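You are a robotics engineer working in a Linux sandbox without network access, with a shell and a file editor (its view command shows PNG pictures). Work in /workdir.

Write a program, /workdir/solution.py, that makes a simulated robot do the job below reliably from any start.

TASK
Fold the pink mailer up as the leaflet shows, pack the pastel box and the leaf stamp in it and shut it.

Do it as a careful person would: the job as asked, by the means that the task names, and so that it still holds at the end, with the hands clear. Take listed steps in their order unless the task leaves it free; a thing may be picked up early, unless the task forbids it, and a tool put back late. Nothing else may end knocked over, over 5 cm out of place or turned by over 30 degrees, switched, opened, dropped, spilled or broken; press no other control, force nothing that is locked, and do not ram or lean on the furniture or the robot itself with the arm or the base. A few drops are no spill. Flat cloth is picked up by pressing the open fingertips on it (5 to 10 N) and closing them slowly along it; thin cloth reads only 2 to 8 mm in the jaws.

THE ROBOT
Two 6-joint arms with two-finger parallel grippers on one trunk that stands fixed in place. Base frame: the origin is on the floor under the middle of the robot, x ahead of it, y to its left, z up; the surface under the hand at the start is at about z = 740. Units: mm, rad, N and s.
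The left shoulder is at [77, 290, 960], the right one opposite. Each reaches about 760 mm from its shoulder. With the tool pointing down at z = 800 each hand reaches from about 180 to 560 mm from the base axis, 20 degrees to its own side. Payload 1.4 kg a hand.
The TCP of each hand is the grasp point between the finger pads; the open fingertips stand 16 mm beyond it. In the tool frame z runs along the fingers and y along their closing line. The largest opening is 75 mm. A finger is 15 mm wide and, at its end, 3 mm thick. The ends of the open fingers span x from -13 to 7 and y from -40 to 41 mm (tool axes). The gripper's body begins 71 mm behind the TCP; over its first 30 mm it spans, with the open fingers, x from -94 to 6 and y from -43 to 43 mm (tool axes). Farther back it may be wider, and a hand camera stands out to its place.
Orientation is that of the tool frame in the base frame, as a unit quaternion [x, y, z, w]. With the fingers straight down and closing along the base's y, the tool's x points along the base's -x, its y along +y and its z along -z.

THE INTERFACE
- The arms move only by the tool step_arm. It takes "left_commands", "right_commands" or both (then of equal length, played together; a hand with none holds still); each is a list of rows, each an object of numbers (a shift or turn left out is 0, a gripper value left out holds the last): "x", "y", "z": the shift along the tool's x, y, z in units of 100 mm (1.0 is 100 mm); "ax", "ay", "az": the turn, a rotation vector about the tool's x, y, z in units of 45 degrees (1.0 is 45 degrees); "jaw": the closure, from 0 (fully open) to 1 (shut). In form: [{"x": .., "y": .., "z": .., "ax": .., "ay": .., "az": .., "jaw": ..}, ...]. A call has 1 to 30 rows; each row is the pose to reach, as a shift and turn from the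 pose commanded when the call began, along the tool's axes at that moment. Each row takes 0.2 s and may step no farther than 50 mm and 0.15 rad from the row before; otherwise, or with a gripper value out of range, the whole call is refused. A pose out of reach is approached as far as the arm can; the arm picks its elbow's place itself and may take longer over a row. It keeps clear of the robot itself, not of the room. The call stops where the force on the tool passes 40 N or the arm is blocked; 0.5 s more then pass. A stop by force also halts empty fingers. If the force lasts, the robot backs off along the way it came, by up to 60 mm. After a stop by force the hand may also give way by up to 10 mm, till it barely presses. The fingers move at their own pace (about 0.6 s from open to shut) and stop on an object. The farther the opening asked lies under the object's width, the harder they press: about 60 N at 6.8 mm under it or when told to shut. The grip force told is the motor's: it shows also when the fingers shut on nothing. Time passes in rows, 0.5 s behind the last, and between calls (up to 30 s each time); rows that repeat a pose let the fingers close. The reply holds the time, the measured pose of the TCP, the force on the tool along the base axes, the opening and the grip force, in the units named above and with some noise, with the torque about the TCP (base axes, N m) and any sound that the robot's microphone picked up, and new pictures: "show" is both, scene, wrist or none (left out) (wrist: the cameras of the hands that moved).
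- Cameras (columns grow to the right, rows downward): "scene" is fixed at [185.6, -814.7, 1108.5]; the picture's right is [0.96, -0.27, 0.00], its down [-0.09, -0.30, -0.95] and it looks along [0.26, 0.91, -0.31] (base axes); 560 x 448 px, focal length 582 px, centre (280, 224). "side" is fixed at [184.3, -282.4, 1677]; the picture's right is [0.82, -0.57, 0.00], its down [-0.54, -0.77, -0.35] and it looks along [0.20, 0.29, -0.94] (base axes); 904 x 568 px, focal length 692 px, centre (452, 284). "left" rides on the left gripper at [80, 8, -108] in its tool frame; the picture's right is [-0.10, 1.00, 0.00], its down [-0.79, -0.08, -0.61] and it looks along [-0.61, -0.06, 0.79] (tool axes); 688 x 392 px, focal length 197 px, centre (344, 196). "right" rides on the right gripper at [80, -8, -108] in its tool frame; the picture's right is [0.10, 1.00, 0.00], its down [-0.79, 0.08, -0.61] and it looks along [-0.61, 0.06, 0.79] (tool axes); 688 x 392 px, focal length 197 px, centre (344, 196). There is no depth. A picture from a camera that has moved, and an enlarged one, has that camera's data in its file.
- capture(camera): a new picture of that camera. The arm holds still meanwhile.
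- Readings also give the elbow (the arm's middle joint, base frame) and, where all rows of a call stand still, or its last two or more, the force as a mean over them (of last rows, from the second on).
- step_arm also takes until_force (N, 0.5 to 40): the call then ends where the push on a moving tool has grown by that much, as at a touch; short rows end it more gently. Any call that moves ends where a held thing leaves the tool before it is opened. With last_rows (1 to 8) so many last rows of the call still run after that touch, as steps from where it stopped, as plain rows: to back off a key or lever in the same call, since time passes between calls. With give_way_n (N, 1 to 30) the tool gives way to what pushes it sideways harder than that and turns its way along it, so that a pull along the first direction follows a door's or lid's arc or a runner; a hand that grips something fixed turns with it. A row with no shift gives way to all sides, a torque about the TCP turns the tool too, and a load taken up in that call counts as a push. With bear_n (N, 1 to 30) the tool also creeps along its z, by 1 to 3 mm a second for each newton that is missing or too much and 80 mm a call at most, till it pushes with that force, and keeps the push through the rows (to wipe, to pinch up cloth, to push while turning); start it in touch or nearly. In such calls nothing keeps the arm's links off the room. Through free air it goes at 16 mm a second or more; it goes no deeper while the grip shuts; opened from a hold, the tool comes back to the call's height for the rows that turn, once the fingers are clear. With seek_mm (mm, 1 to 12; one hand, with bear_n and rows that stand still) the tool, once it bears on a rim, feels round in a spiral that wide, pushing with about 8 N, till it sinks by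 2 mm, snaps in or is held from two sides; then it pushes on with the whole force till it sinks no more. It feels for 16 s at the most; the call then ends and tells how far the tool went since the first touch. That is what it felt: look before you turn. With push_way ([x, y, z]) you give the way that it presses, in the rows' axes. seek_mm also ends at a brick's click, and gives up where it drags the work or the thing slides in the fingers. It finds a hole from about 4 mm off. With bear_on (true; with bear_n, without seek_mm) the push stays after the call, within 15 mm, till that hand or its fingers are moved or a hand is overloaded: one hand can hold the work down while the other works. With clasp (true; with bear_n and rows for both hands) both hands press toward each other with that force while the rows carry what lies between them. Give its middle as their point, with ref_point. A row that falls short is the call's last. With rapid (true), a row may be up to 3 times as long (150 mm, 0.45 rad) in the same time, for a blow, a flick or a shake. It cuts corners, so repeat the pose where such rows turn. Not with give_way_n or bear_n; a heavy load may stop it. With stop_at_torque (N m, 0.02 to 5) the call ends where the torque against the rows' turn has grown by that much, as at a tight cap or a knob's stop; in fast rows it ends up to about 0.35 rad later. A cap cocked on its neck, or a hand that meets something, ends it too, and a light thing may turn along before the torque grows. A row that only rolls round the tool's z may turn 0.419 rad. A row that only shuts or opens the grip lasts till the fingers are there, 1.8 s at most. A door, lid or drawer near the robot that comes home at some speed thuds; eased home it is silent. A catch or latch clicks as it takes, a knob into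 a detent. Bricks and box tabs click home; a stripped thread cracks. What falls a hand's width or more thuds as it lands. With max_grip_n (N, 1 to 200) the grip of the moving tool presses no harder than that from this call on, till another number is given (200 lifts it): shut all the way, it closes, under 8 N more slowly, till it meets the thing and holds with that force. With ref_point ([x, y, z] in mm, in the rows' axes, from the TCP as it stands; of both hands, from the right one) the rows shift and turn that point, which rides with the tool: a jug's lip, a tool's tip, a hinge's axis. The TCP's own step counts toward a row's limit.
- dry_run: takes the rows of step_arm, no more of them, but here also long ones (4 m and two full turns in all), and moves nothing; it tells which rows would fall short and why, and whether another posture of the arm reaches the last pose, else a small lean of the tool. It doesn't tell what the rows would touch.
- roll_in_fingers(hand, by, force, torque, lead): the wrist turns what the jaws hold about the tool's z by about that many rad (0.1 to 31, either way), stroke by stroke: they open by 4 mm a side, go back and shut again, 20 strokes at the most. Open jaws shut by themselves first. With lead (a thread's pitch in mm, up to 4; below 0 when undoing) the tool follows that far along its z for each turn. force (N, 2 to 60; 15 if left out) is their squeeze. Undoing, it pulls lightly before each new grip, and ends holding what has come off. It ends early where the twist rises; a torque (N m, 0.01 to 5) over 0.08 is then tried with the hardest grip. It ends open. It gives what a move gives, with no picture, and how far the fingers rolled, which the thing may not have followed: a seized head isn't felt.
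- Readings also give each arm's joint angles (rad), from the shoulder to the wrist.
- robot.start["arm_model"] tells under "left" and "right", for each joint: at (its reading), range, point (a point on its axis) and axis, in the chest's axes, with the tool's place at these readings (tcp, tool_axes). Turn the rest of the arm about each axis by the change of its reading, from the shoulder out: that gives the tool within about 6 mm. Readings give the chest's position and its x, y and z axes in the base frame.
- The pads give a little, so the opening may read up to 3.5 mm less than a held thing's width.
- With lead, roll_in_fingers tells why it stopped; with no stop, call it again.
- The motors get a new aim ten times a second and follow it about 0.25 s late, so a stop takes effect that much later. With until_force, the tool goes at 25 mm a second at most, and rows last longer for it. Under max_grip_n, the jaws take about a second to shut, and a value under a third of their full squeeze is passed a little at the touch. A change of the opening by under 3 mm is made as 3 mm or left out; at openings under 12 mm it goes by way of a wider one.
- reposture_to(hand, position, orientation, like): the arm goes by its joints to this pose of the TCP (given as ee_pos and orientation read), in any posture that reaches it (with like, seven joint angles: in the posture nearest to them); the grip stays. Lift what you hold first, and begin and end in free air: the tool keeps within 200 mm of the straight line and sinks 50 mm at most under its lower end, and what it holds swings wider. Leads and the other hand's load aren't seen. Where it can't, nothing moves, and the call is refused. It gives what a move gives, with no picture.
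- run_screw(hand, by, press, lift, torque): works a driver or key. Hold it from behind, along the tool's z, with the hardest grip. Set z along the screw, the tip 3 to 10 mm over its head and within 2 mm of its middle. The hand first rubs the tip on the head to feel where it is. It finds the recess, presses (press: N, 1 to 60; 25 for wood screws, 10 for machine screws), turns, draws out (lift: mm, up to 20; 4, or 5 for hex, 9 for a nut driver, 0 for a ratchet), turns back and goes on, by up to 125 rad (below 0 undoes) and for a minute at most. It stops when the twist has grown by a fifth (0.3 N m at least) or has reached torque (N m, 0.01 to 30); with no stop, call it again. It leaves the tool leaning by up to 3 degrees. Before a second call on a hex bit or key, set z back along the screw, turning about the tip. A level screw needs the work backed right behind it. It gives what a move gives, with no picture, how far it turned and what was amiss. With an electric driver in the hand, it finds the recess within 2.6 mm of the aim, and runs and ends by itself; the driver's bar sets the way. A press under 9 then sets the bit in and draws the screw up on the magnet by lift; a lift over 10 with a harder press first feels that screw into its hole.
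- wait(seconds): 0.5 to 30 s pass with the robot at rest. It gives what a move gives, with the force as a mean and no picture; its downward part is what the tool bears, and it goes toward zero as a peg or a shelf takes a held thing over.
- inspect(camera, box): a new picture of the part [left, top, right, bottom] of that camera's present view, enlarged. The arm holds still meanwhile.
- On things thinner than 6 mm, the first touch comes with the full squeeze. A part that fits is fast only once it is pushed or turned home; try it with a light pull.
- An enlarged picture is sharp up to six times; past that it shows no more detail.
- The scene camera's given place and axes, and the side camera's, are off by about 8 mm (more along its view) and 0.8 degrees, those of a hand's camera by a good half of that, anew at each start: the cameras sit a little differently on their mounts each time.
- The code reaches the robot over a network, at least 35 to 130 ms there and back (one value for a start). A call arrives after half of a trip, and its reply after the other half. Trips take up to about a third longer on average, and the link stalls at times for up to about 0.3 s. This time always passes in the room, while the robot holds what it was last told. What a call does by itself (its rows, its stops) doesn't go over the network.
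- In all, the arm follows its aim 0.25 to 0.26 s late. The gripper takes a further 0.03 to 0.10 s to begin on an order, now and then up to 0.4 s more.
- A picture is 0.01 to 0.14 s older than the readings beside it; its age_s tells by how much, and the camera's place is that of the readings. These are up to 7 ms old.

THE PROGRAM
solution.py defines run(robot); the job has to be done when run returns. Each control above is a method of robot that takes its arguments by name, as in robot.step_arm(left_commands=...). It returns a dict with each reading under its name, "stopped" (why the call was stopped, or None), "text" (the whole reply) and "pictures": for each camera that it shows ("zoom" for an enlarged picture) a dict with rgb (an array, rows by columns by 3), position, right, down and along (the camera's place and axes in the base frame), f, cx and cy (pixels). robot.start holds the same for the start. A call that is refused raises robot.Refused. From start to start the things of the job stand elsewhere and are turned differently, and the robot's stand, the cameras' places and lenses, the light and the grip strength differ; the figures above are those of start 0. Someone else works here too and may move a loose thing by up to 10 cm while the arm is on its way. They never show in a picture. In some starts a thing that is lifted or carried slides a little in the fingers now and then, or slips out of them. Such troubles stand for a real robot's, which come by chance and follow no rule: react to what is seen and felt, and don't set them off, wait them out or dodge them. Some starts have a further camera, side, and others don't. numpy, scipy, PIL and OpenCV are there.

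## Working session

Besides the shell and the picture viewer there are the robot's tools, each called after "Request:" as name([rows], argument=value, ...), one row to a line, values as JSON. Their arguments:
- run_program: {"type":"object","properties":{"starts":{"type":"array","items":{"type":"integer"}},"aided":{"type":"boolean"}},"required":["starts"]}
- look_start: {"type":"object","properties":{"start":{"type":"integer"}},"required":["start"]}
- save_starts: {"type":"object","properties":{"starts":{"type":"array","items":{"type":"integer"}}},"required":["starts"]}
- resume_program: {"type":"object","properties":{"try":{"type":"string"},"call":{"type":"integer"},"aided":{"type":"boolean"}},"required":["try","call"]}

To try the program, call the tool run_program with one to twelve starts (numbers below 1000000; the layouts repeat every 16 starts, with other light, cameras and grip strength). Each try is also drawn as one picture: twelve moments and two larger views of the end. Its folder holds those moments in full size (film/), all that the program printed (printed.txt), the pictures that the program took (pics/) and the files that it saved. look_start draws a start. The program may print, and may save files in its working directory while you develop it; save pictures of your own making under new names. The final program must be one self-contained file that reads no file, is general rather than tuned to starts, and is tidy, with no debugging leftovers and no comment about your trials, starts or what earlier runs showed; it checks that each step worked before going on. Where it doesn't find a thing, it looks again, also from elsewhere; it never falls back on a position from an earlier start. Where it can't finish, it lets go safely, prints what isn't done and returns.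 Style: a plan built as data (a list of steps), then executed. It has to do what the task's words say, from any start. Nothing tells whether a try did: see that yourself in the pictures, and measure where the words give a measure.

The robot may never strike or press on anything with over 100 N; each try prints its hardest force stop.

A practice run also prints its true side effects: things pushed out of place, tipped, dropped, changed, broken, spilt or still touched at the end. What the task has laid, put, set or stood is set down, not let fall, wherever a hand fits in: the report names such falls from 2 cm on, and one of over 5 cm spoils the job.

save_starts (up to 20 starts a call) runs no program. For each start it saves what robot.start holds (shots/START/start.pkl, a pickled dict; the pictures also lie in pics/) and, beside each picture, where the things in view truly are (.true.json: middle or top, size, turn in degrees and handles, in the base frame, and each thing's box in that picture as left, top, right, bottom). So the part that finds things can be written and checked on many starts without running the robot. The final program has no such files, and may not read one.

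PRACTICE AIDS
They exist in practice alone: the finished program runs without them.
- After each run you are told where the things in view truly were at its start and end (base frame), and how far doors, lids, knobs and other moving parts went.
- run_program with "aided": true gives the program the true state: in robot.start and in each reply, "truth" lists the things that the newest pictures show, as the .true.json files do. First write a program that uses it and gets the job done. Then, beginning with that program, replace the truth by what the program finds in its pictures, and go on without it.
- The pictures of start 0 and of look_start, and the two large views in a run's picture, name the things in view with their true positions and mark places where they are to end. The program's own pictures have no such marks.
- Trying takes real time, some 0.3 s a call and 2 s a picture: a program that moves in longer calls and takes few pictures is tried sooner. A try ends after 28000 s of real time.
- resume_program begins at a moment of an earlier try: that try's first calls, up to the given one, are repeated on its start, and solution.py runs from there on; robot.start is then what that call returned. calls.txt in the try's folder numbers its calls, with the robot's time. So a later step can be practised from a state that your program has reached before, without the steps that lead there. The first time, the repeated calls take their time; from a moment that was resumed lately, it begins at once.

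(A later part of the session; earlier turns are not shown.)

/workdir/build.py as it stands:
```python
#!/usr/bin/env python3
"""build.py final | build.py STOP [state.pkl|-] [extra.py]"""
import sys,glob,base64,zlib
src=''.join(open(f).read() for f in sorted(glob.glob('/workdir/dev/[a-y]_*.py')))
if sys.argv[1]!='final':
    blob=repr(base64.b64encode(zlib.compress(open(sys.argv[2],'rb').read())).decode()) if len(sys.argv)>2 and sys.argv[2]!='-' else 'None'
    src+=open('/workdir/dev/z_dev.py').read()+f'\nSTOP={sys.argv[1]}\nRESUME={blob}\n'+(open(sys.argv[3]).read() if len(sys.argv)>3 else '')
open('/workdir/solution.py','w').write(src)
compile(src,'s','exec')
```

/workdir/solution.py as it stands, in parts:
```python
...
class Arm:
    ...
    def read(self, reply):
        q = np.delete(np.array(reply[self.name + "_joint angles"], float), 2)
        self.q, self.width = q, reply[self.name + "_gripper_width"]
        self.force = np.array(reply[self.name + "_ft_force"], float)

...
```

```bash
cd /workdir && sed -n 150,332p dev/b_arm.py && sed -n 126,146p dev/j_fold.py
```

```text
        """How far (rad, or mm / 200) a pose is from each joint limit and from the robot's deck, both
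        truly and as it is commanded."""
        q = self.joints_for(p, R)
        gaps = np.minimum(deck_gaps(self.side, p - R @ TCP_TO_TIP, R, opening),
                          deck_gaps(self.side, *forward(self.side, q + strained), opening))
        return np.r_[q - JOINT_LOW, JOINT_HIGH - q, q[2] - 0.58, gaps / 200]

    def room(self, p, R):
        return self.margins(p, R).min()

    def eased(self, aim):
        """The aim, with the tool turned as little as it takes to leave the arm room."""
        def lack(turn):
            turned = replace(aim, R=rot(turn) @ aim.R)
            return 0.03 - self.margins(turned.middle(), turned.R, aim.gap, strained)
        turn, strained = ZERO, strain(self.side, self.joints_for(aim.middle(), aim.R), aim.point(), aim.push)
        for _ in range(14):
            now = lack(turn)
            if now.max() < 0.003:
                return replace(aim, R=rot(turn) @ aim.R)
            slopes = np.array([now - lack(turn + 0.01 * e) for e in np.eye(3)]).T[now > 0] / 0.01
            step = np.linalg.solve(slopes.T @ slopes + 0.02 * np.eye(3), slopes.T @ now[now > 0])
            turn = turn + step * min(1, 0.06 / (np.linalg.norm(step) + 1e-9))
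        raise Trouble(f"the {self.name} hand cannot reach {np.round(aim.p)}")

    def read(self, reply):
        q = np.delete(np.array(reply[self.name + "_joint angles"], float), 2)
        self.q, self.width = q, reply[self.name + "_gripper_width"]
        self.force = np.array(reply[self.name + "_ft_force"], float)

    def command(self, aim):
        """The row to send for an aim: it leads each joint by its friction and by the push."""
        eased = self.eased(aim)
        q = self.joints_for(eased.middle(), eased.R)
        step = (q - self.wanted) / (0.12 * DEG)
        way = np.clip(self.way + step, -1, 1)
        self.trim *= np.exp(-np.abs(step) / 30) * (np.abs(way - self.way) < 0.5)
        self.way, self.wanted, self.aim = way, q, aim
        return self.lead()

    def lead(self):
        aim = self.aim
        q = (self.wanted + self.way * (self.friction + PLAY) + self.droop + self.trim
             + strain(self.side, self.wanted, aim.point(), aim.push))
        p, R = forward(self.side, np.clip(q, JOINT_LOW, JOINT_HIGH))
        p[0] += max(4 - deck_gaps(self.side, p, R, aim.gap).min(), 0)
        return p, R, 0.0 if aim.shut else aim.gap

    def lag(self):
        return self.wanted + self.way * PLAY - self.q

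    def learn_friction(self, ways, lags):
        """Correct the lead from how far the joints lagged after moves in free air."""
        for j in range(6):
            A = np.c_[ways[:, j], np.ones(len(ways))]
            more, bias = np.linalg.solve(A.T @ A + np.eye(2), A.T @ lags[:, j])
            self.friction[j] += more
            self.droop[j] += bias

    def correct(self, errors):
        """Take on new errors: the same joint angles now mean another pose."""
        self.errors = errors
        self.aim = Aim(*self.tip_at(self.wanted, np.zeros(6), self.errors), finger=0).after(self.aim)


class Rig:
    """Both arms and the cameras."""

    def __init__(self, robot):
        self.robot = robot
        self.arms = {name: Arm(name) for name in SIDE}
        self.clicks = 0
        self.take(robot.start)
        for arm in self.arms.values():
            arm.aim, arm.sent = Aim(*arm.tip(), arm.width, ZERO, 0, False), forward(arm.side, arm.q)

    def call(self, control, **arguments):
        try:
            reply = getattr(self.robot, control)(**arguments)
        except self.robot.Refused as refusal:
            raise Trouble(f"{control} was refused: {refusal}")
        self.clicks += sum("click" in line for line in reply.get("text", "").splitlines() if "heard" in line)
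        return reply

    def take(self, reply):
        self.reply = reply
        for arm in self.arms.values():
            arm.read(reply)
        return reply

    def anchor(self, name):
        """Aim at where the hand stands, and tell the arm so: this makes the commanded pose known."""
        arm = self.arms[name]
        arm.aim = Aim(*arm.tip(), push=ZERO, finger=0).after(arm.aim)
        arm.wanted = arm.joints_for(arm.aim.middle(), arm.aim.R)
        arm.way, arm.trim = np.zeros(6), np.zeros(6)
        p, R = arm.lead()[:2]
        with suppress(Trouble):
            self.take(self.call("reposture_to", hand=name, position=p.tolist(),
                                orientation=Rotation.from_matrix(R).as_quat().tolist(),
                                like=np.insert(arm.wanted, 2, 0.0).tolist()))
            arm.sent = p, R

    def move(self, paths, speed=30.0, hold=0, **options):
        """Run each hand through its aims, at `speed` mm a row. Two hands pass theirs together."""
        paths = {n: p if isinstance(p, list) else [p] for n, p in paths.items()}
        rows = {n: [] for n in paths}
        legs = max(len(p) for p in paths.values())
        for leg in range(legs):
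            ends = {n: (self.arms[n].aim, (p[leg] if leg < len(p) else Aim()).after(self.arms[n].aim))
                    for n, p in paths.items()}
            count = math.ceil(max(max(np.linalg.norm(b.middle() - a.middle()) / speed,
                                      np.linalg.norm(rotvec(a.R.T @ b.R)) / min(0.1, speed * 0.012),
                                      np.linalg.norm(b.push - a.push) / 4, 1) for a, b in ends.values()))
            shares = list(np.arange(1, count + 1) / count)
            if leg == legs - 1 and speed > 12:
                shares[-1:] = [1 - 0.45 / count, 1 - 0.15 / count, 1.0]
            for n, (a, b) in ends.items():
                rows[n] += [self.arms[n].command(a.towards(b, t)) for t in shares]
        try:
            return self.play({n: r + r[-1:] * hold for n, r in rows.items()}, **options)
        except Trouble as stop:
            aims = {n: self.arms[n].aim for n in paths}
            pressing = any(np.linalg.norm(aims[n].push) > 8 and np.linalg.norm(self.miss(n)) < 25 for n in paths)
            if not pressing or "passed its limit" not in str(stop) or "other arm" in str(stop):
                raise
        for n in paths:     # a push was stopped for its force: press again, more lightly
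            self.anchor(n)
        return self.move({n: replace(aim, push=0.7 * aim.push) for n, aim in aims.items()}, 5, hold, **options)

    def play(self, rows, **options):
        """Send commanded TCP poses, halving steps that are too long for one row."""
        k, last = 0, {n: self.arms[n].sent for n in rows}
        while k < len(next(iter(rows.values()))):
            turns = {n: rotvec(last[n][1].T @ rows[n][k][1]) for n in rows}
            if any(np.linalg.norm(rows[n][k][0] - last[n][0]) > 48
                   or np.linalg.norm(turns[n]) > 0.145 for n in rows):
                for n in rows:
                    rows[n].insert(k, ((last[n][0] + rows[n][k][0]) / 2,
                                       last[n][1] @ rot(turns[n] / 2), rows[n][k][2]))
            else:
                last, k = {n: rows[n][k] for n in rows}, k + 1
        size = math.ceil(k / math.ceil(k / 30))
        for first in range(0, k, size):
            commands = {}
            for n in rows:
                (p0, R0), part = self.arms[n].sent, rows[n][first:first + size]
                commands[n + "_commands"] = [
                    dict(zip(("x", "y", "z", "ax", "ay", "az", "jaw"),
                             map(float, (*(R0.T @ (p - p0) / 100), *(rotvec(R0.T @ R) / (45 * DEG)),
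                                         np.clip(1 - opening / 75, 0, 1)))))
                    for p, R, opening in part]
                self.arms[n].sent = part[-1][:2]
            reply = self.take(self.call("step_arm", **commands, **options))
            if reply["stopped"] or "out of reach" in reply["text"]:
                for n in rows:
                    self.arms[n].sent = forward(SIDE[n], self.arms[n].q)
                raise Trouble(reply["stopped"] or "a pose is out of reach")
        return self.reply

    def wait(self, seconds):
        self.take(self.call("wait", seconds=seconds))

    def miss(self, name):
        arm = self.arms[name]
        return arm.tip()[0] - arm.aim.middle()

    def settle(self, *names, within=0.8):
        """In free air, take out what is left between the wanted and the measured joint angles."""
        for _ in range(4):
            late = [self.arms[n] for n in names if np.linalg.norm(self.miss(n)) > within]
            if not late:
                return
            for arm in late:
                lag = arm.lag()
                off = np.abs(lag) > 0.07 * DEG
                back = off & (lag * arm.way < 0)
                arm.trim = np.where(back, -np.sign(lag) * 0.15 * arm.friction,
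                                    arm.trim + off * np.clip(lag, -DEG, DEG))
                arm.way = np.where(back, np.sign(lag), arm.way)
            self.play({arm.name: [arm.lead()] for arm in late})


def raise_back(job):
    """Pin the back wall down and swing the floor up by the front wall, which creases the back one."""
    b, axis = job.box, job.box.way(0, 1, 0)
    held = grip_front(job, "left", beside=50, height=8, tilt=35)
    job.go("right", Aim(b.at(85, -70, 70), b.turned(90, -5, 36), 0), Aim(b.at(76, -50, 11), b.turned(90, -17, 36)),
           Aim(b.at(74, -50, 6), push=-16 * UP), speed=25)

    def lifted(*angles):
        return [swung(held, b.at(BACK, 0, CARD / 2), axis, a, 0.12) for a in angles]
    away = [Aim(push=ZERO), Aim(b.at(100, -110, 70), b.turned(70, 0, 45)), Aim(b.at(90, -230, 120), b.turned(0, 8, 55))]
    job.way_back["right"] = away + [Aim(b.at(10, -180, 120), b.turned(0, 8, 25)), Aim(b.at(0, -175, 6))]    # floor down
    job.go("left", *lifted(15, 30, 45, 60, 75, 90, 105), speed=10)
    job.rig.wait(7)
    job.go("left", *lifted(90, 75, 62), speed=10)
    job.go("right", *away)
    job.go("left", *lifted(45, 30, 15, 0), Aim(push=-8 * UP), speed=10)
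    job.way_back.clear()
    job.go("left", *[swung(held, b.at(FRONT, 0, CARD / 2), axis, a) for a in (20, 35, 44)], speed=6, hold=12)
    job.go("left", swung(held, b.at(FRONT, 0, CARD / 2), axis, -20), speed=8)
```

```bash
cd /workdir && ls runs/086*160 | head -30 | tr '\n' ' '; grep -n "^ *25[2-8]\b" runs/086*160/calls.txt | cut -c1-600
```

```text
calls.txt film film.png find_061l.pkl find_061p.pkl find_066p.pkl find_086p.pkl find_089l.pkl find_107l.pkl find_192l.pkl find_192p.pkl find_387p.pkl find_482p.pkl find_518l.pkl glance_364.pkl glance_411.pkl log.txt look_061.pkl look_064.pkl look_111.pkl look_121.pkl look_131.pkl look_192.pkl look_195.pkl look_213.pkl look_242.pkl look_251.pkl look_269.pkl look_277.pkl look_290.pkl 252:252 477.1 s step_arm
253:253 480.5 s step_arm
254:254 485.3 s step_arm
255:255 486.0 s reposture_to
256:256 487.2 s step_arm
257:257 492.0 s step_arm
258:258 499.5 s wait
```

```bash
cd /workdir && ./build.py final && awk 'length>120' solution.py | wc -l && wc -l solution.py && python3 -c "import ast;ast.parse(open('solution.py').read())" && cp -r dev old/v087 && cp solution.py old/final_087.py
```

```text
0
2004 solution.py
```

Request:
run_program(starts=[164,165,166,167,168,169,170,171,172,173,174,175])

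```text
start 164: the program ran to its end; ended at 1306 s after 558 calls; force stops 0; side effects: none; picture: runs/087_start164/film.png
truly, at the start (base frame, mm): pink mailer middle [253.0, -47.0, 741.0], turned -113.0 degrees; pastel box middle [300.0, 261.0, 749.0], turned -157.0 degrees; pink mailer inside top [257.0, -49.0, 743.0], turned -113.0 degrees; leaf stamp middle [315.0, -364.0, 749.0], turned 52.0 degrees; pink mailer left wall top middle [313.0, 93.0, 741.0], turned to -0.0 degrees (shut 90.0, open 0.0); pink mailer left inner wall middle [326.0, 124.0, 741.0], turned to -0.0 degrees (shut 90.0, open 0.0); pink mailer left outer wall middle [300.0, 62.0, 741.0], turned to -0.0 degrees (shut 90.0, open 0.0); pink mailer right lid wing middle [363.0, -202.0, 741.0], turned to 0.0 degrees (shut 90.0, open 0.0); pink mailer right back ear middle [285.0, -178.0, 741.0], turned to 0.0 degrees (shut 90.0, open 0.0); pink mailer left back ear middle [369.0, 20.0, 741.0], turned to 0.0 degrees (shut 90.0, open 0.0); pink mailer left front ear middle [221.0, 83.0, 741.0], turned to -0.0 degrees (shut 90.0, open 0.0); pink mailer right wall top middle [193.0, -188.0, 741.0], turned to -0.0 degrees (shut 90.0, open 0.0); pink mailer right outer wall middle [206.0, -157.0, 741.0], turned to -0.0 degrees (shut 90.0, open 0.0); pink mailer right inner wall middle [180.0, -218.0, 741.0], turned to -0.0 degrees (shut 90.0, open 0.0); pink mailer lid middle [402.0, -111.0, 741.0], turned to -0.0 degrees (shut 90.0, open 0.0); pink mailer back wall middle [329.0, -79.0, 741.0], turned to -0.0 degrees (shut 90.0, open 0.0)
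truly, at the end (base frame, mm): pink mailer middle [364.0, -7.0, 741.0], turned -91.0 degrees; pastel box middle [363.0, 6.0, 752.0], turned 89.0 degrees; pink mailer inside top [368.0, -7.0, 743.0], turned -91.0 degrees; leaf stamp middle [363.0, -17.0, 770.0], turned 89.0 degrees; pink mailer right wall top middle [362.0, -93.0, 802.0], turned to 93.2 degrees (shut 90.0, open 0.0); pink mailer left wall top middle [366.0, 78.0, 802.0], turned to 94.2 degrees (shut 90.0, open 0.0); pink mailer right outer wall middle [362.0, -96.0, 772.0], turned to 89.6 degrees (shut 90.0, open 0.0); pink mailer left outer wall middle [366.0, 81.0, 772.0], turned to 89.6 degrees (shut 90.0, open 0.0); pink mailer left front ear middle [337.0, 78.0, 771.0], turned to 89.4 degrees (shut 90.0, open 0.0); pink mailer right inner wall middle [362.0, -89.0, 772.0], turned to 86.2 degrees (shut 90.0, open 0.0); pink mailer right lid wing middle [364.0, -83.0, 778.0], turned to 92.6 degrees (shut 90.0, open 0.0); pink mailer left inner wall middle [366.0, 74.0, 772.0], turned to 85.1 degrees (shut 90.0, open 0.0); pink mailer left lid wing middle [367.0, 68.0, 778.0], turned to 92.9 degrees (shut 90.0, open 0.0); pink mailer right back ear middle [390.0, -93.0, 770.0], turned to 89.5 degrees (shut 90.0, open 0.0); pink mailer left back ear middle [395.0, 77.0, 770.0], turned to 89.5 degrees (shut 90.0, open 0.0); pink mailer lid middle [365.0, -7.0, 800.0], turned to 91.3 degrees (shut 90.0, open 0.0)
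truly, parts that move: pink mailer left wall top turns from 90 (shut) to 0 (open) degrees: -0 at the start, -0 to 99.2 on the way, 94.2 at the end; pink mailer left inner wall turns from 90 (shut) to 0 (open) degrees: -0 at the start, -0 to 110.3 on the way, 85.1 at the end; pink mailer left outer wall turns from 90 (shut) to 0 (open) degrees: -0 at the start, -0.2 to 90.4 on the way, 89.6 at the end; pink mailer right lid wing turns from 90 (shut) to 0 (open) degrees: 0 at the start, 0 to 164.5 on the way, 92.6 at the end; pink mailer right back ear turns from 90 (shut) to 0 (open) degrees: 0 at the start, -28.2 to 153.3 on the way, 89.5 at the end; pink mailer left back ear turns from 90 (shut) to 0 (open) degrees: 0 at the start, -28.2 to 152.8 on the way, 89.5 at the end; pink mailer left front ear turns from 90 (shut) to 0 (open) degrees: -0 at the start, -27.8 to 158.3 on the way, 89.4 at the end; pink mailer right wall top turns from 90 (shut) to 0 (open) degrees: -0 at the start, -0 to 99.4 on the way, 93.2 at the end
make room: the pastel box is not in the fingers
The mailer is folded, packed and shut.

start 165: the program ran to its end; ended at 1408 s after 570 calls; force stops 0; side effects: none; picture: runs/087_start165/film.png
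truly, at the start (base frame, mm): pink mailer middle [475.0, 0.0, 741.0], turned -54.0 degrees; pastel box middle [535.0, 397.0, 749.0], turned -69.0 degrees; pink mailer inside top [478.0, 2.0, 743.0], turned -54.0 degrees; leaf stamp middle [515.0, -195.0, 749.0], turned -39.0 degrees; yellow t-shirt middle [572.0, -473.0, 762.0], its own corners (two of the hem, then the upper outer ends) [[521.0, -480.0, 745.0], [540.0, -471.0, 742.0], [610.0, -530.0, 741.0], [488.0, -395.0, 741.0]], the middle of its top edge [620.0, -429.0, 742.0], 22% lying open
truly, at the end (base frame, mm): pink mailer middle [406.0, -7.0, 741.0], turned -91.0 degrees; pastel box middle [406.0, 3.0, 752.0], turned -91.0 degrees; pink mailer inside top [410.0, -7.0, 743.0], turned -91.0 degrees; leaf stamp middle [404.0, -18.0, 770.0], turned 89.0 degrees; pink mailer right wall top middle [404.0, -92.0, 802.0], turned to 91.1 degrees (shut 90.0, open 0.0); pink mailer right lid wing middle [402.0, -84.0, 814.0], turned to 90.8 degrees (shut 90.0, open 0.0); pink mailer left wall top middle [408.0, 78.0, 802.0], turned to 94.5 degrees (shut 90.0, open 0.0); pink mailer left lid wing middle [405.0, 66.0, 814.0], turned to 100.9 degrees (shut 90.0, open 0.0); pink mailer right outer wall middle [404.0, -95.0, 772.0], turned to 89.6 degrees (shut 90.0, open 0.0); pink mailer left outer wall middle [408.0, 82.0, 772.0], turned to 89.6 degrees (shut 90.0, open 0.0); pink mailer right front ear middle [376.0, -92.0, 770.0], turned to 89.5 degrees (shut 90.0, open 0.0); pink mailer left front ear middle [379.0, 79.0, 770.0], turned to 89.5 degrees (shut 90.0, open 0.0); pink mailer right inner wall middle [404.0, -88.0, 773.0], turned to 88.2 degrees (shut 90.0, open 0.0); pink mailer left inner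 wall middle [408.0, 74.0, 772.0], turned to 84.8 degrees (shut 90.0, open 0.0); pink mailer right back ear middle [433.0, -93.0, 770.0], turned to 89.5 degrees (shut 90.0, open 0.0); pink mailer left back ear middle [436.0, 78.0, 770.0], turned to 89.5 degrees (shut 90.0, open 0.0)
truly, parts that move: pink mailer left inner wall turns from 90 (shut) to 0 (open) degrees: -0 at the start, -0.1 to 106.1 on the way, 84.8 at the end; pink mailer left wall top turns from 90 (shut) to 0 (open) degrees: -0 at the start, -0 to 99.4 on the way, 94.5 at the end; pink mailer left outer wall turns from 90 (shut) to 0 (open) degrees: -0 at the start, -0.2 to 90.4 on the way, 89.6 at the end; pink mailer left back ear turns from 90 (shut) to 0 (open) degrees: 0 at the start, -30.3 to 154.4 on the way, 89.5 at the end; pink mailer right front ear turns from 90 (shut) to 0 (open) degrees: -0 at the start, -31.6 to 155.8 on the way, 89.5 at the end; pink mailer left front ear turns from 90 (shut) to 0 (open) degrees: -0 at the start, -31.6 to 158.9 on the way, 89.5 at the end; pink mailer left lid wing turns from 90 (shut) to 0 (open) degrees: 0 at the start, 0 to 171.8 on the way, 100.9 at the end; pink mailer front wall turns from 90 (shut) to 0 (open) degrees: 0 at the start, 0 to 149.6 on the way, 90.6 at the end
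Stopped: it was not possible to shut the lid. Not done: shut the lid.

start 166: the program ran to its end; ended at 1255 s after 521 calls; force stops 0; side effects: none; picture: runs/087_start166/film.png
truly, at the start (base frame, mm): pink mailer middle [271.0, -161.0, 741.0], turned -129.0 degrees; pastel box middle [322.0, 187.0, 749.0], turned -80.0 degrees; pink mailer inside top [274.0, -164.0, 743.0], turned -129.0 degrees; leaf stamp middle [374.0, -430.0, 749.0], turned -163.0 degrees; pink mailer right back ear middle [267.0, -296.0, 741.0], turned to 0.0 degrees (shut 90.0, open 0.0); pink mailer left front ear middle [274.0, -27.0, 741.0], turned to -0.0 degrees (shut 90.0, open 0.0); pink mailer right lid wing middle [336.0, -340.0, 741.0], turned to 0.0 degrees (shut 90.0, open 0.0); pink mailer left outer wall middle [345.0, -68.0, 741.0], turned to -0.0 degrees (shut 90.0, open 0.0); pink mailer right outer wall middle [196.0, -254.0, 741.0], turned to -0.0 degrees (shut 90.0, open 0.0); pink mailer right wall top middle [175.0, -281.0, 741.0], turned to -0.0 degrees (shut 90.0, open 0.0); pink mailer left wall top middle [366.0, -42.0, 741.0], turned to -0.0 degrees (shut 90.0, open 0.0); pink mailer front wall middle [207.0, -110.0, 741.0], turned to 0.0 degrees (shut 90.0, open 0.0); pink mailer right inner wall middle [155.0, -307.0, 741.0], turned to -0.0 degrees (shut 90.0, open 0.0); pink mailer left inner wall middle [386.0, -16.0, 741.0], turned to -0.0 degrees (shut 90.0, open 0.0); pink mailer back wall middle [335.0, -212.0, 741.0], turned to -0.0 degrees (shut 90.0, open 0.0); pink mailer lid middle [398.0, -262.0, 741.0], turned to -0.0 degrees (shut 90.0, open 0.0)
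truly, at the end (base frame, mm): pink mailer middle [348.0, 6.0, 741.0], turned -89.0 degrees; pastel box middle [348.0, 16.0, 752.0], turned -88.0 degrees; pink mailer inside top [352.0, 7.0, 743.0], turned -89.0 degrees; leaf stamp middle [345.0, -6.0, 770.0], turned -89.0 degrees; pink mailer left wall top middle [347.0, 92.0, 802.0], turned to 94.0 degrees (shut 90.0, open 0.0); pink mailer right wall top middle [350.0, -79.0, 802.0], turned to 94.1 degrees (shut 90.0, open 0.0); pink mailer left outer wall middle [347.0, 95.0, 772.0], turned to 89.6 degrees (shut 90.0, open 0.0); pink mailer left front ear middle [318.0, 91.0, 771.0], turned to 89.4 degrees (shut 90.0, open 0.0); pink mailer right outer wall middle [350.0, -82.0, 772.0], turned to 89.6 degrees (shut 90.0, open 0.0); pink mailer left inner wall middle [347.0, 88.0, 772.0], turned to 85.3 degrees (shut 90.0, open 0.0); pink mailer left lid wing middle [349.0, 82.0, 778.0], turned to 95.0 degrees (shut 90.0, open 0.0); pink mailer right inner wall middle [350.0, -75.0, 772.0], turned to 85.2 degrees (shut 90.0, open 0.0); pink mailer right lid wing middle [351.0, -70.0, 778.0], turned to 90.9 degrees (shut 90.0, open 0.0); pink mailer left back ear middle [376.0, 92.0, 770.0], turned to 89.5 degrees (shut 90.0, open 0.0); pink mailer right back ear middle [378.0, -78.0, 770.0], turned to 89.5 degrees (shut 90.0, open 0.0); pink mailer lid middle [349.0, 6.0, 800.0], turned to 91.3 degrees (shut 90.0, open 0.0)
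truly, parts that move: pink mailer right back ear turns from 90 (shut) to 0 (open) degrees: 0 at the start, -29.5 to 155.5 on the way, 89.5 at the end; pink mailer left front ear turns from 90 (shut) to 0 (open) degrees: -0 at the start, -28.2 to 157 on the way, 89.4 at the end; pink mailer right lid wing turns from 90 (shut) to 0 (open) degrees: 0 at the start, -0.6 to 161.9 on the way, 90.9 at the end; pink mailer left outer wall turns from 90 (shut) to 0 (open) degrees: -0 at the start, -0.2 to 90.4 on the way, 89.6 at the end; pink mailer right outer wall turns from 90 (shut) to 0 (open) degrees: -0 at the start, -0.2 to 90.4 on the way, 89.6 at the end; pink mailer right wall top turns from 90 (shut) to 0 (open) degrees: -0 at the start, -0 to 99.4 on the way, 94.1 at the end; pink mailer left wall top turns from 90 (shut) to 0 (open) degrees: -0 at the start, -0 to 99.3 on the way, 94 at the end; pink mailer front wall turns from 90 (shut) to 0 (open) degrees: 0 at the start, 0 to 148.9 on the way, 89.2 at the end
The mailer is folded, packed and shut.

start 167: the program ran to its end; ended at 723 s after 307 calls; force stops 0; side effects: none; picture: runs/087_start167/film.png
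truly, at the start (base frame, mm): pink mailer middle [358.0, -120.0, 741.0], turned -117.0 degrees; pastel box middle [412.0, 232.0, 749.0], turned 66.0 degrees; pink mailer inside top [362.0, -122.0, 743.0], turned -117.0 degrees; leaf stamp middle [380.0, -402.0, 749.0], turned -27.0 degrees; pink mailer left front ear middle [336.0, 13.0, 741.0], turned to -0.0 degrees (shut 90.0, open 0.0); pink mailer front wall middle [286.0, -82.0, 741.0], turned to 0.0 degrees (shut 90.0, open 0.0); pink mailer left outer wall middle [413.0, -14.0, 741.0], turned to -0.0 degrees (shut 90.0, open 0.0); pink mailer left wall top middle [428.0, 16.0, 741.0], turned to -0.0 degrees (shut 90.0, open 0.0); pink mailer left inner wall middle [444.0, 45.0, 741.0], turned to -0.0 degrees (shut 90.0, open 0.0); yellow t-shirt middle [422.0, -623.0, 762.0], its own corners (two of the hem, then the upper outer ends) [[371.0, -630.0, 745.0], [390.0, -621.0, 742.0], [460.0, -680.0, 741.0], [338.0, -545.0, 741.0]], the middle of its top edge [470.0, -579.0, 742.0], 22% lying open; pink mailer right inner wall middle [272.0, -285.0, 741.0], turned to -0.0 degrees (shut 90.0, open 0.0); pink mailer left back ear middle [479.0, -62.0, 741.0], turned to 0.0 degrees (shut 90.0, open 0.0); pink mailer right front ear middle [237.0, -178.0, 741.0], turned to -0.0 degrees (shut 90.0, open 0.0); pink mailer right wall top middle [288.0, -255.0, 741.0], turned to -0.0 degrees (shut 90.0, open 0.0); pink mailer back wall middle [431.0, -158.0, 741.0], turned to -0.0 degrees (shut 90.0, open 0.0); pink mailer right outer wall middle [303.0, -225.0, 741.0], turned to -0.0 degrees (shut 90.0, open 0.0)
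truly, at the end (base frame, mm): pink mailer middle [408.0, -9.0, 742.0], turned -96.0 degrees; pastel box middle [530.0, 260.0, 749.0], turned 88.0 degrees; pink mailer inside top [412.0, -10.0, 743.0], turned -96.0 degrees; leaf stamp middle [380.0, -402.0, 749.0], turned -27.0 degrees; pink mailer right lid wing middle [477.0, -116.0, 849.0], turned to 0.6 degrees (shut 90.0, open 0.0); pink mailer right inner wall middle [389.0, -194.0, 742.0], turned to -0.0 degrees (shut 90.0, open 0.0); pink mailer left inner wall middle [426.0, 175.0, 742.0], turned to -0.0 degrees (shut 90.0, open 0.0); pink mailer right wall top middle [392.0, -162.0, 742.0], turned to 1.3 degrees (shut 90.0, open 0.0); pink mailer left wall top middle [423.0, 143.0, 742.0], turned to 1.1 degrees (shut 90.0, open 0.0); pink mailer left front ear middle [383.0, 79.0, 774.0], turned to 88.1 degrees (shut 90.0, open 0.0); pink mailer left lid wing middle [498.0, 81.0, 849.0], turned to 0.1 degrees (shut 90.0, open 0.0); pink mailer right front ear middle [365.0, -92.0, 774.0], turned to 86.6 degrees (shut 90.0, open 0.0); pink mailer right outer wall middle [396.0, -128.0, 742.0], turned to -0.0 degrees (shut 90.0, open 0.0); pink mailer right back ear middle [436.0, -99.0, 776.0], turned to 86.1 degrees (shut 90.0, open 0.0); pink mailer left outer wall middle [420.0, 109.0, 742.0], turned to 0.1 degrees (shut 90.0, open 0.0); pink mailer left back ear middle [479.0, 91.0, 769.0], turned to -3.4 degrees (shut 90.0, open 0.0)
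truly, parts that move: pink mailer left front ear turns from 90 (shut) to 0 (open) degrees: -0 at the start, -27.8 to 157.8 on the way, 88.1 at the end; pink mailer front wall turns from 90 (shut) to 0 (open) degrees: 0 at the start, 0 to 148.6 on the way, 81.2 at the end; pink mailer left outer wall turns from 90 (shut) to 0 (open) degrees: -0 at the start, -0.2 to 0.7 on the way, 0.1 at the end; pink mailer left wall top turns from 90 (shut) to 0 (open) degrees: -0 at the start, -0 to 1.3 on the way, 1.1 at the end; pink mailer left inner wall turns from 90 (shut) to 0 (open) degrees: -0 at the start, -0 to -0 on the way, -0 at the end; pink mailer right inner wall turns from 90 (shut) to 0 (open) degrees: -0 at the start, -0 to -0 on the way, -0 at the end; pink mailer left back ear turns from 90 (shut) to 0 (open) degrees: 0 at the start, -27 to 0.2 on the way, -3.4 at the end; pink mailer right front ear turns from 90 (shut) to 0 (open) degrees: -0 at the start, -27.8 to 155.4 on the way, 86.6 at the end
Stopped: it was not possible to fold the left ears in. Not done: fold the left ears in; square the front and back walls; roll the left side wall over its ears; roll the right side wall over its ears; fold the left wing; fold the right wing; fold the tuck flap; pack the pastel box; pack the leaf stamp; shut the lid.

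start 168: the program ran to its end; ended at 1252 s after 526 calls; force stops 0; side effects: none; picture: runs/087_start168/film.png
truly, at the start (base frame, mm): pink mailer middle [404.0, -44.0, 741.0], turned -95.0 degrees; pastel box middle [470.0, 231.0, 749.0], turned 173.0 degrees; pink mailer inside top [408.0, -45.0, 743.0], turned -95.0 degrees; leaf stamp middle [451.0, -342.0, 749.0], turned 173.0 degrees; pink mailer right front ear middle [315.0, -145.0, 741.0], turned to -0.0 degrees (shut 90.0, open 0.0); pink mailer right outer wall middle [395.0, -163.0, 741.0], turned to -0.0 degrees (shut 90.0, open 0.0); pink mailer right wall top middle [392.0, -197.0, 741.0], turned to -0.0 degrees (shut 90.0, open 0.0); pink mailer front wall middle [323.0, -38.0, 741.0], turned to 0.0 degrees (shut 90.0, open 0.0); pink mailer right inner wall middle [389.0, -229.0, 741.0], turned to -0.0 degrees (shut 90.0, open 0.0); pink mailer right back ear middle [476.0, -158.0, 741.0], turned to 0.0 degrees (shut 90.0, open 0.0); pink mailer back wall middle [486.0, -51.0, 741.0], turned to -0.0 degrees (shut 90.0, open 0.0); pink mailer left front ear middle [333.0, 69.0, 741.0], turned to -0.0 degrees (shut 90.0, open 0.0); pink mailer left outer wall middle [414.0, 74.0, 741.0], turned to -0.0 degrees (shut 90.0, open 0.0); pink mailer right lid wing middle [558.0, -157.0, 741.0], turned to 0.0 degrees (shut 90.0, open 0.0); pink mailer lid middle [566.0, -58.0, 741.0], turned to -0.0 degrees (shut 90.0, open 0.0); pink mailer left wall top middle [417.0, 108.0, 741.0], turned to -0.0 degrees (shut 90.0, open 0.0)
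truly, at the end (base frame, mm): pink mailer middle [356.0, 2.0, 741.0], turned -89.0 degrees; pastel box middle [354.0, 10.0, 752.0], turned 91.0 degrees; pink mailer inside top [360.0, 2.0, 743.0], turned -89.0 degrees; leaf stamp middle [354.0, -9.0, 770.0], turned -89.0 degrees; pink mailer left wall top middle [355.0, 87.0, 802.0], turned to 94.3 degrees (shut 90.0, open 0.0); pink mailer right wall top middle [357.0, -83.0, 802.0], turned to 93.3 degrees (shut 90.0, open 0.0); pink mailer left outer wall middle [355.0, 91.0, 772.0], turned to 89.6 degrees (shut 90.0, open 0.0); pink mailer left front ear middle [326.0, 87.0, 771.0], turned to 89.4 degrees (shut 90.0, open 0.0); pink mailer right outer wall middle [357.0, -86.0, 772.0], turned to 89.6 degrees (shut 90.0, open 0.0); pink mailer right front ear middle [328.0, -83.0, 771.0], turned to 89.4 degrees (shut 90.0, open 0.0); pink mailer left inner wall middle [356.0, 84.0, 772.0], turned to 85.0 degrees (shut 90.0, open 0.0); pink mailer left lid wing middle [357.0, 78.0, 778.0], turned to 93.4 degrees (shut 90.0, open 0.0); pink mailer right inner wall middle [357.0, -79.0, 772.0], turned to 86.1 degrees (shut 90.0, open 0.0); pink mailer right lid wing middle [359.0, -74.0, 778.0], turned to 91.0 degrees (shut 90.0, open 0.0); pink mailer left back ear middle [384.0, 88.0, 770.0], turned to 89.5 degrees (shut 90.0, open 0.0); pink mailer lid middle [357.0, 2.0, 800.0], turned to 91.3 degrees (shut 90.0, open 0.0)
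truly, parts that move: pink mailer right front ear turns from 90 (shut) to 0 (open) degrees: -0 at the start, -27.8 to 156.4 on the way, 89.4 at the end; pink mailer right outer wall turns from 90 (shut) to 0 (open) degrees: -0 at the start, -0.2 to 90.4 on the way, 89.6 at the end; pink mailer right wall top turns from 90 (shut) to 0 (open) degrees: -0 at the start, -0 to 99.4 on the way, 93.3 at the end; pink mailer front wall turns from 90 (shut) to 0 (open) degrees: 0 at the start, 0 to 148.6 on the way, 89.2 at the end; pink mailer right inner wall turns from 90 (shut) to 0 (open) degrees: -0 at the start, -0 to 104 on the way, 86.1 at the end; pink mailer right back ear turns from 90 (shut) to 0 (open) degrees: 0 at the start, -29.5 to 154.5 on the way, 89.5 at the end; pink mailer back wall turns from 90 (shut) to 0 (open) degrees: -0 at the start, -0.1 to 148.8 on the way, 91.2 at the end; pink mailer left front ear turns from 90 (shut) to 0 (open) degrees: -0 at the start, -27.8 to 157.5 on the way, 89.4 at the end
The mailer is folded, packed and shut.

start 169: the program ran to its end; ended at 1273 s after 518 calls; force stops 0; side effects: none; picture: runs/087_start169/film.png
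truly, at the start (base frame, mm): pink mailer middle [373.0, 29.0, 741.0], turned -110.0 degrees; pastel box middle [479.0, 321.0, 749.0], turned -139.0 degrees; pink mailer inside top [377.0, 28.0, 743.0], turned -110.0 degrees; leaf stamp middle [497.0, -303.0, 749.0], turned 50.0 degrees; pink mailer right front ear middle [260.0, -44.0, 741.0], turned to -0.0 degrees (shut 90.0, open 0.0); pink mailer right wall top middle [320.0, -114.0, 741.0], turned to -0.0 degrees (shut 90.0, open 0.0); pink mailer right outer wall middle [332.0, -83.0, 741.0], turned to -0.0 degrees (shut 90.0, open 0.0); pink mailer right inner wall middle [308.0, -145.0, 741.0], turned to -0.0 degrees (shut 90.0, open 0.0); pink mailer front wall middle [297.0, 58.0, 741.0], turned to 0.0 degrees (shut 90.0, open 0.0); pink mailer right back ear middle [411.0, -100.0, 741.0], turned to 0.0 degrees (shut 90.0, open 0.0); pink mailer back wall middle [450.0, 0.0, 741.0], turned to -0.0 degrees (shut 90.0, open 0.0); pink mailer right lid wing middle [491.0, -121.0, 741.0], turned to 0.0 degrees (shut 90.0, open 0.0); pink mailer left front ear middle [335.0, 158.0, 741.0], turned to -0.0 degrees (shut 90.0, open 0.0); pink mailer left outer wall middle [415.0, 141.0, 741.0], turned to -0.0 degrees (shut 90.0, open 0.0); pink mailer lid middle [525.0, -28.0, 741.0], turned to -0.0 degrees (shut 90.0, open 0.0); pink mailer left back ear middle [486.0, 102.0, 741.0], turned to 0.0 degrees (shut 90.0, open 0.0)
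truly, at the end (base frame, mm): pink mailer middle [355.0, 11.0, 741.0], turned -88.0 degrees; pastel box middle [352.0, 20.0, 752.0], turned 92.0 degrees; pink mailer inside top [359.0, 11.0, 743.0], turned -88.0 degrees; leaf stamp middle [352.0, -1.0, 770.0], turned 92.0 degrees; pink mailer left wall top middle [352.0, 97.0, 802.0], turned to 94.0 degrees (shut 90.0, open 0.0); pink mailer right wall top middle [358.0, -74.0, 802.0], turned to 93.8 degrees (shut 90.0, open 0.0); pink mailer left outer wall middle [352.0, 100.0, 772.0], turned to 89.6 degrees (shut 90.0, open 0.0); pink mailer left front ear middle [323.0, 95.0, 771.0], turned to 89.4 degrees (shut 90.0, open 0.0); pink mailer right outer wall middle [358.0, -77.0, 772.0], turned to 89.6 degrees (shut 90.0, open 0.0); pink mailer right front ear middle [329.0, -75.0, 771.0], turned to 89.4 degrees (shut 90.0, open 0.0); pink mailer left inner wall middle [353.0, 93.0, 772.0], turned to 85.3 degrees (shut 90.0, open 0.0); pink mailer left lid wing middle [354.0, 86.0, 778.0], turned to 95.0 degrees (shut 90.0, open 0.0); pink mailer right inner wall middle [358.0, -70.0, 772.0], turned to 85.5 degrees (shut 90.0, open 0.0); pink mailer right lid wing middle [359.0, -65.0, 778.0], turned to 92.7 degrees (shut 90.0, open 0.0); pink mailer left back ear middle [381.0, 97.0, 770.0], turned to 89.5 degrees (shut 90.0, open 0.0); pink mailer right back ear middle [387.0, -73.0, 770.0], turned to 89.5 degrees (shut 90.0, open 0.0)
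truly, parts that move: pink mailer right front ear turns from 90 (shut) to 0 (open) degrees: -0 at the start, -27.8 to 156.8 on the way, 89.4 at the end; pink mailer right wall top turns from 90 (shut) to 0 (open) degrees: -0 at the start, -0 to 99.4 on the way, 93.8 at the end; pink mailer right outer wall turns from 90 (shut) to 0 (open) degrees: -0 at the start, -0.2 to 90.4 on the way, 89.6 at the end; pink mailer right inner wall turns from 90 (shut) to 0 (open) degrees: -0 at the start, -0.1 to 109.9 on the way, 85.5 at the end; pink mailer front wall turns from 90 (shut) to 0 (open) degrees: 0 at the start, 0 to 148.5 on the way, 89.2 at the end; pink mailer right back ear turns from 90 (shut) to 0 (open) degrees: 0 at the start, -29.4 to 156.3 on the way, 89.5 at the end; pink mailer back wall turns from 90 (shut) to 0 (open) degrees: -0 at the start, -0.1 to 148.8 on the way, 91.2 at the end; pink mailer right lid wing turns from 90 (shut) to 0 (open) degrees: 0 at the start, -0.7 to 164.4 on the way, 92.7 at the end
The mailer is folded, packed and shut.

start 170: the program ran to its end; ended at 1189 s after 492 calls; force stops 0; side effects: none; picture: runs/087_start170/film.png
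truly, at the start (base frame, mm): pink mailer middle [381.0, -99.0, 741.0], turned -71.0 degrees; pastel box middle [464.0, 224.0, 749.0], turned 102.0 degrees; pink mailer inside top [385.0, -97.0, 743.0], turned -71.0 degrees; leaf stamp middle [415.0, -385.0, 749.0], turned 61.0 degrees; pink mailer right front ear middle [339.0, -227.0, 741.0], turned to -0.0 degrees (shut 90.0, open 0.0); pink mailer right outer wall middle [419.0, -211.0, 741.0], turned to -0.0 degrees (shut 90.0, open 0.0); pink mailer front wall middle [304.0, -125.0, 741.0], turned to 0.0 degrees (shut 90.0, open 0.0); pink mailer right wall top middle [430.0, -243.0, 741.0], turned to -0.0 degrees (shut 90.0, open 0.0); pink mailer right inner wall middle [441.0, -275.0, 741.0], turned to -0.0 degrees (shut 90.0, open 0.0); pink mailer right back ear middle [492.0, -174.0, 741.0], turned to 0.0 degrees (shut 90.0, open 0.0); pink mailer left front ear middle [270.0, -23.0, 741.0], turned to -0.0 degrees (shut 90.0, open 0.0); pink mailer back wall middle [459.0, -72.0, 741.0], turned to -0.0 degrees (shut 90.0, open 0.0); pink mailer left outer wall middle [342.0, 14.0, 741.0], turned to -0.0 degrees (shut 90.0, open 0.0); pink mailer right lid wing middle [567.0, -140.0, 741.0], turned to 0.0 degrees (shut 90.0, open 0.0); pink mailer left wall top middle [331.0, 46.0, 741.0], turned to -0.0 degrees (shut 90.0, open 0.0); pink mailer left back ear middle [422.0, 29.0, 741.0], turned to 0.0 degrees (shut 90.0, open 0.0)
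truly, at the end (base frame, mm): pink mailer middle [360.0, 5.0, 741.0], turned -88.0 degrees; pastel box middle [358.0, 18.0, 752.0], turned 92.0 degrees; pink mailer inside top [364.0, 5.0, 743.0], turned -88.0 degrees; leaf stamp middle [357.0, -9.0, 770.0], turned 92.0 degrees; pink mailer left wall top middle [357.0, 90.0, 802.0], turned to 94.0 degrees (shut 90.0, open 0.0); pink mailer right wall top middle [363.0, -80.0, 802.0], turned to 93.6 degrees (shut 90.0, open 0.0); pink mailer left outer wall middle [357.0, 93.0, 772.0], turned to 89.6 degrees (shut 90.0, open 0.0); pink mailer left front ear middle [328.0, 89.0, 771.0], turned to 89.4 degrees (shut 90.0, open 0.0); pink mailer right outer wall middle [363.0, -84.0, 772.0], turned to 89.6 degrees (shut 90.0, open 0.0); pink mailer right front ear middle [334.0, -81.0, 771.0], turned to 89.4 degrees (shut 90.0, open 0.0); pink mailer left inner wall middle [358.0, 86.0, 772.0], turned to 85.3 degrees (shut 90.0, open 0.0); pink mailer left lid wing middle [359.0, 81.0, 778.0], turned to 92.5 degrees (shut 90.0, open 0.0); pink mailer right inner wall middle [363.0, -77.0, 772.0], turned to 85.8 degrees (shut 90.0, open 0.0); pink mailer right lid wing middle [364.0, -70.0, 778.0], turned to 95.5 degrees (shut 90.0, open 0.0); pink mailer left back ear middle [386.0, 91.0, 770.0], turned to 89.5 degrees (shut 90.0, open 0.0); pink mailer right back ear middle [391.0, -79.0, 770.0], turned to 89.5 degrees (shut 90.0, open 0.0)
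truly, parts that move: pink mailer right front ear turns from 90 (shut) to 0 (open) degrees: -0 at the start, -26.5 to 156.2 on the way, 89.4 at the end; pink mailer right outer wall turns from 90 (shut) to 0 (open) degrees: -0 at the start, -0.2 to 90.4 on the way, 89.6 at the end; pink mailer front wall turns from 90 (shut) to 0 (open) degrees: 0 at the start, 0 to 147.8 on the way, 89.2 at the end; pink mailer right wall top turns from 90 (shut) to 0 (open) degrees: -0 at the start, -0 to 99.4 on the way, 93.6 at the end; pink mailer right inner wall turns from 90 (shut) to 0 (open) degrees: -0 at the start, -0 to 110.9 on the way, 85.8 at the end; pink mailer right back ear turns from 90 (shut) to 0 (open) degrees: 0 at the start, -32.4 to 157.3 on the way, 89.5 at the end; pink mailer left front ear turns from 90 (shut) to 0 (open) degrees: -0 at the start, -26.5 to 159.3 on the way, 89.4 at the end; pink mailer back wall turns from 90 (shut) to 0 (open) degrees: -0 at the start, -0.1 to 149.5 on the way, 91.2 at the end
The mailer is folded, packed and shut.

start 171: the program ran to its end; ended at 1272 s after 511 calls; force stops 0; side effects: none; picture: runs/087_start171/film.png
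truly, at the start (base frame, mm): pink mailer middle [477.0, -16.0, 741.0], turned -58.0 degrees; pastel box middle [500.0, 221.0, 749.0], turned 154.0 degrees; pink mailer inside top [480.0, -14.0, 743.0], turned -58.0 degrees; leaf stamp middle [511.0, -395.0, 749.0], turned -20.0 degrees; yellow t-shirt middle [522.0, -623.0, 762.0], its own corners (two of the hem, then the upper outer ends) [[471.0, -630.0, 745.0], [490.0, -621.0, 742.0], [560.0, -680.0, 741.0], [438.0, -545.0, 741.0]], the middle of its top edge [570.0, -579.0, 742.0], 22% lying open; pink mailer left inner wall middle [378.0, 141.0, 741.0], turned to -0.0 degrees (shut 90.0, open 0.0); pink mailer left wall top middle [395.0, 113.0, 741.0], turned to -0.0 degrees (shut 90.0, open 0.0); pink mailer left outer wall middle [413.0, 85.0, 741.0], turned to -0.0 degrees (shut 90.0, open 0.0); pink mailer left back ear middle [488.0, 118.0, 741.0], turned to 0.0 degrees (shut 90.0, open 0.0)
truly, at the end (base frame, mm): pink mailer middle [366.0, 8.0, 741.0], turned -87.0 degrees; pastel box middle [364.0, 16.0, 752.0], turned 93.0 degrees; pink mailer inside top [370.0, 8.0, 743.0], turned -87.0 degrees; leaf stamp middle [362.0, -4.0, 770.0], turned 93.0 degrees; pink mailer left wall top middle [362.0, 93.0, 802.0], turned to 94.1 degrees (shut 90.0, open 0.0); pink mailer right wall top middle [370.0, -77.0, 802.0], turned to 93.5 degrees (shut 90.0, open 0.0); pink mailer left outer wall middle [362.0, 96.0, 772.0], turned to 89.6 degrees (shut 90.0, open 0.0); pink mailer left front ear middle [332.0, 92.0, 771.0], turned to 89.4 degrees (shut 90.0, open 0.0); pink mailer right front ear middle [341.0, -79.0, 771.0], turned to 89.4 degrees (shut 90.0, open 0.0); pink mailer right outer wall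 middle [370.0, -80.0, 772.0], turned to 89.6 degrees (shut 90.0, open 0.0); pink mailer left inner wall middle [362.0, 89.0, 772.0], turned to 85.2 degrees (shut 90.0, open 0.0); pink mailer left lid wing middle [364.0, 83.0, 778.0], turned to 95.6 degrees (shut 90.0, open 0.0); pink mailer right inner wall middle [370.0, -73.0, 772.0], turned to 85.8 degrees (shut 90.0, open 0.0); pink mailer left back ear middle [390.0, 94.0, 770.0], turned to 89.5 degrees (shut 90.0, open 0.0); pink mailer right lid wing middle [371.0, -67.0, 778.0], turned to 95.3 degrees (shut 90.0, open 0.0); pink mailer right back ear middle [398.0, -76.0, 770.0], turned to 89.5 degrees (shut 90.0, open 0.0)
truly, parts that move: pink mailer left inner wall turns from 90 (shut) to 0 (open) degrees: -0 at the start, -0 to 109.6 on the way, 85.2 at the end; pink mailer left wall top turns from 90 (shut) to 0 (open) degrees: -0 at the start, -0 to 99 on the way, 94.1 at the end; pink mailer left outer wall turns from 90 (shut) to 0 (open) degrees: -0 at the start, -0.2 to 90.4 on the way, 89.6 at the end; pink mailer left back ear turns from 90 (shut) to 0 (open) degrees: 0 at the start, -27.8 to 154.3 on the way, 89.5 at the end; pink mailer right front ear turns from 90 (shut) to 0 (open) degrees: -0 at the start, -26.5 to 156.9 on the way, 89.4 at the end; pink mailer front wall turns from 90 (shut) to 0 (open) degrees: 0 at the start, 0 to 147.8 on the way, 89.2 at the end; pink mailer left front ear turns from 90 (shut) to 0 (open) degrees: -0 at the start, -26.5 to 158.1 on the way, 89.4 at the end; pink mailer right wall top turns from 90 (shut) to 0 (open) degrees: -0 at the start, -0 to 99.4 on the way, 93.5 at the end
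The mailer is folded, packed and shut.

start 172: the program ran to its end; ended at 1221 s after 488 calls; force stops 0; side effects: none; picture: runs/087_start172/film.png
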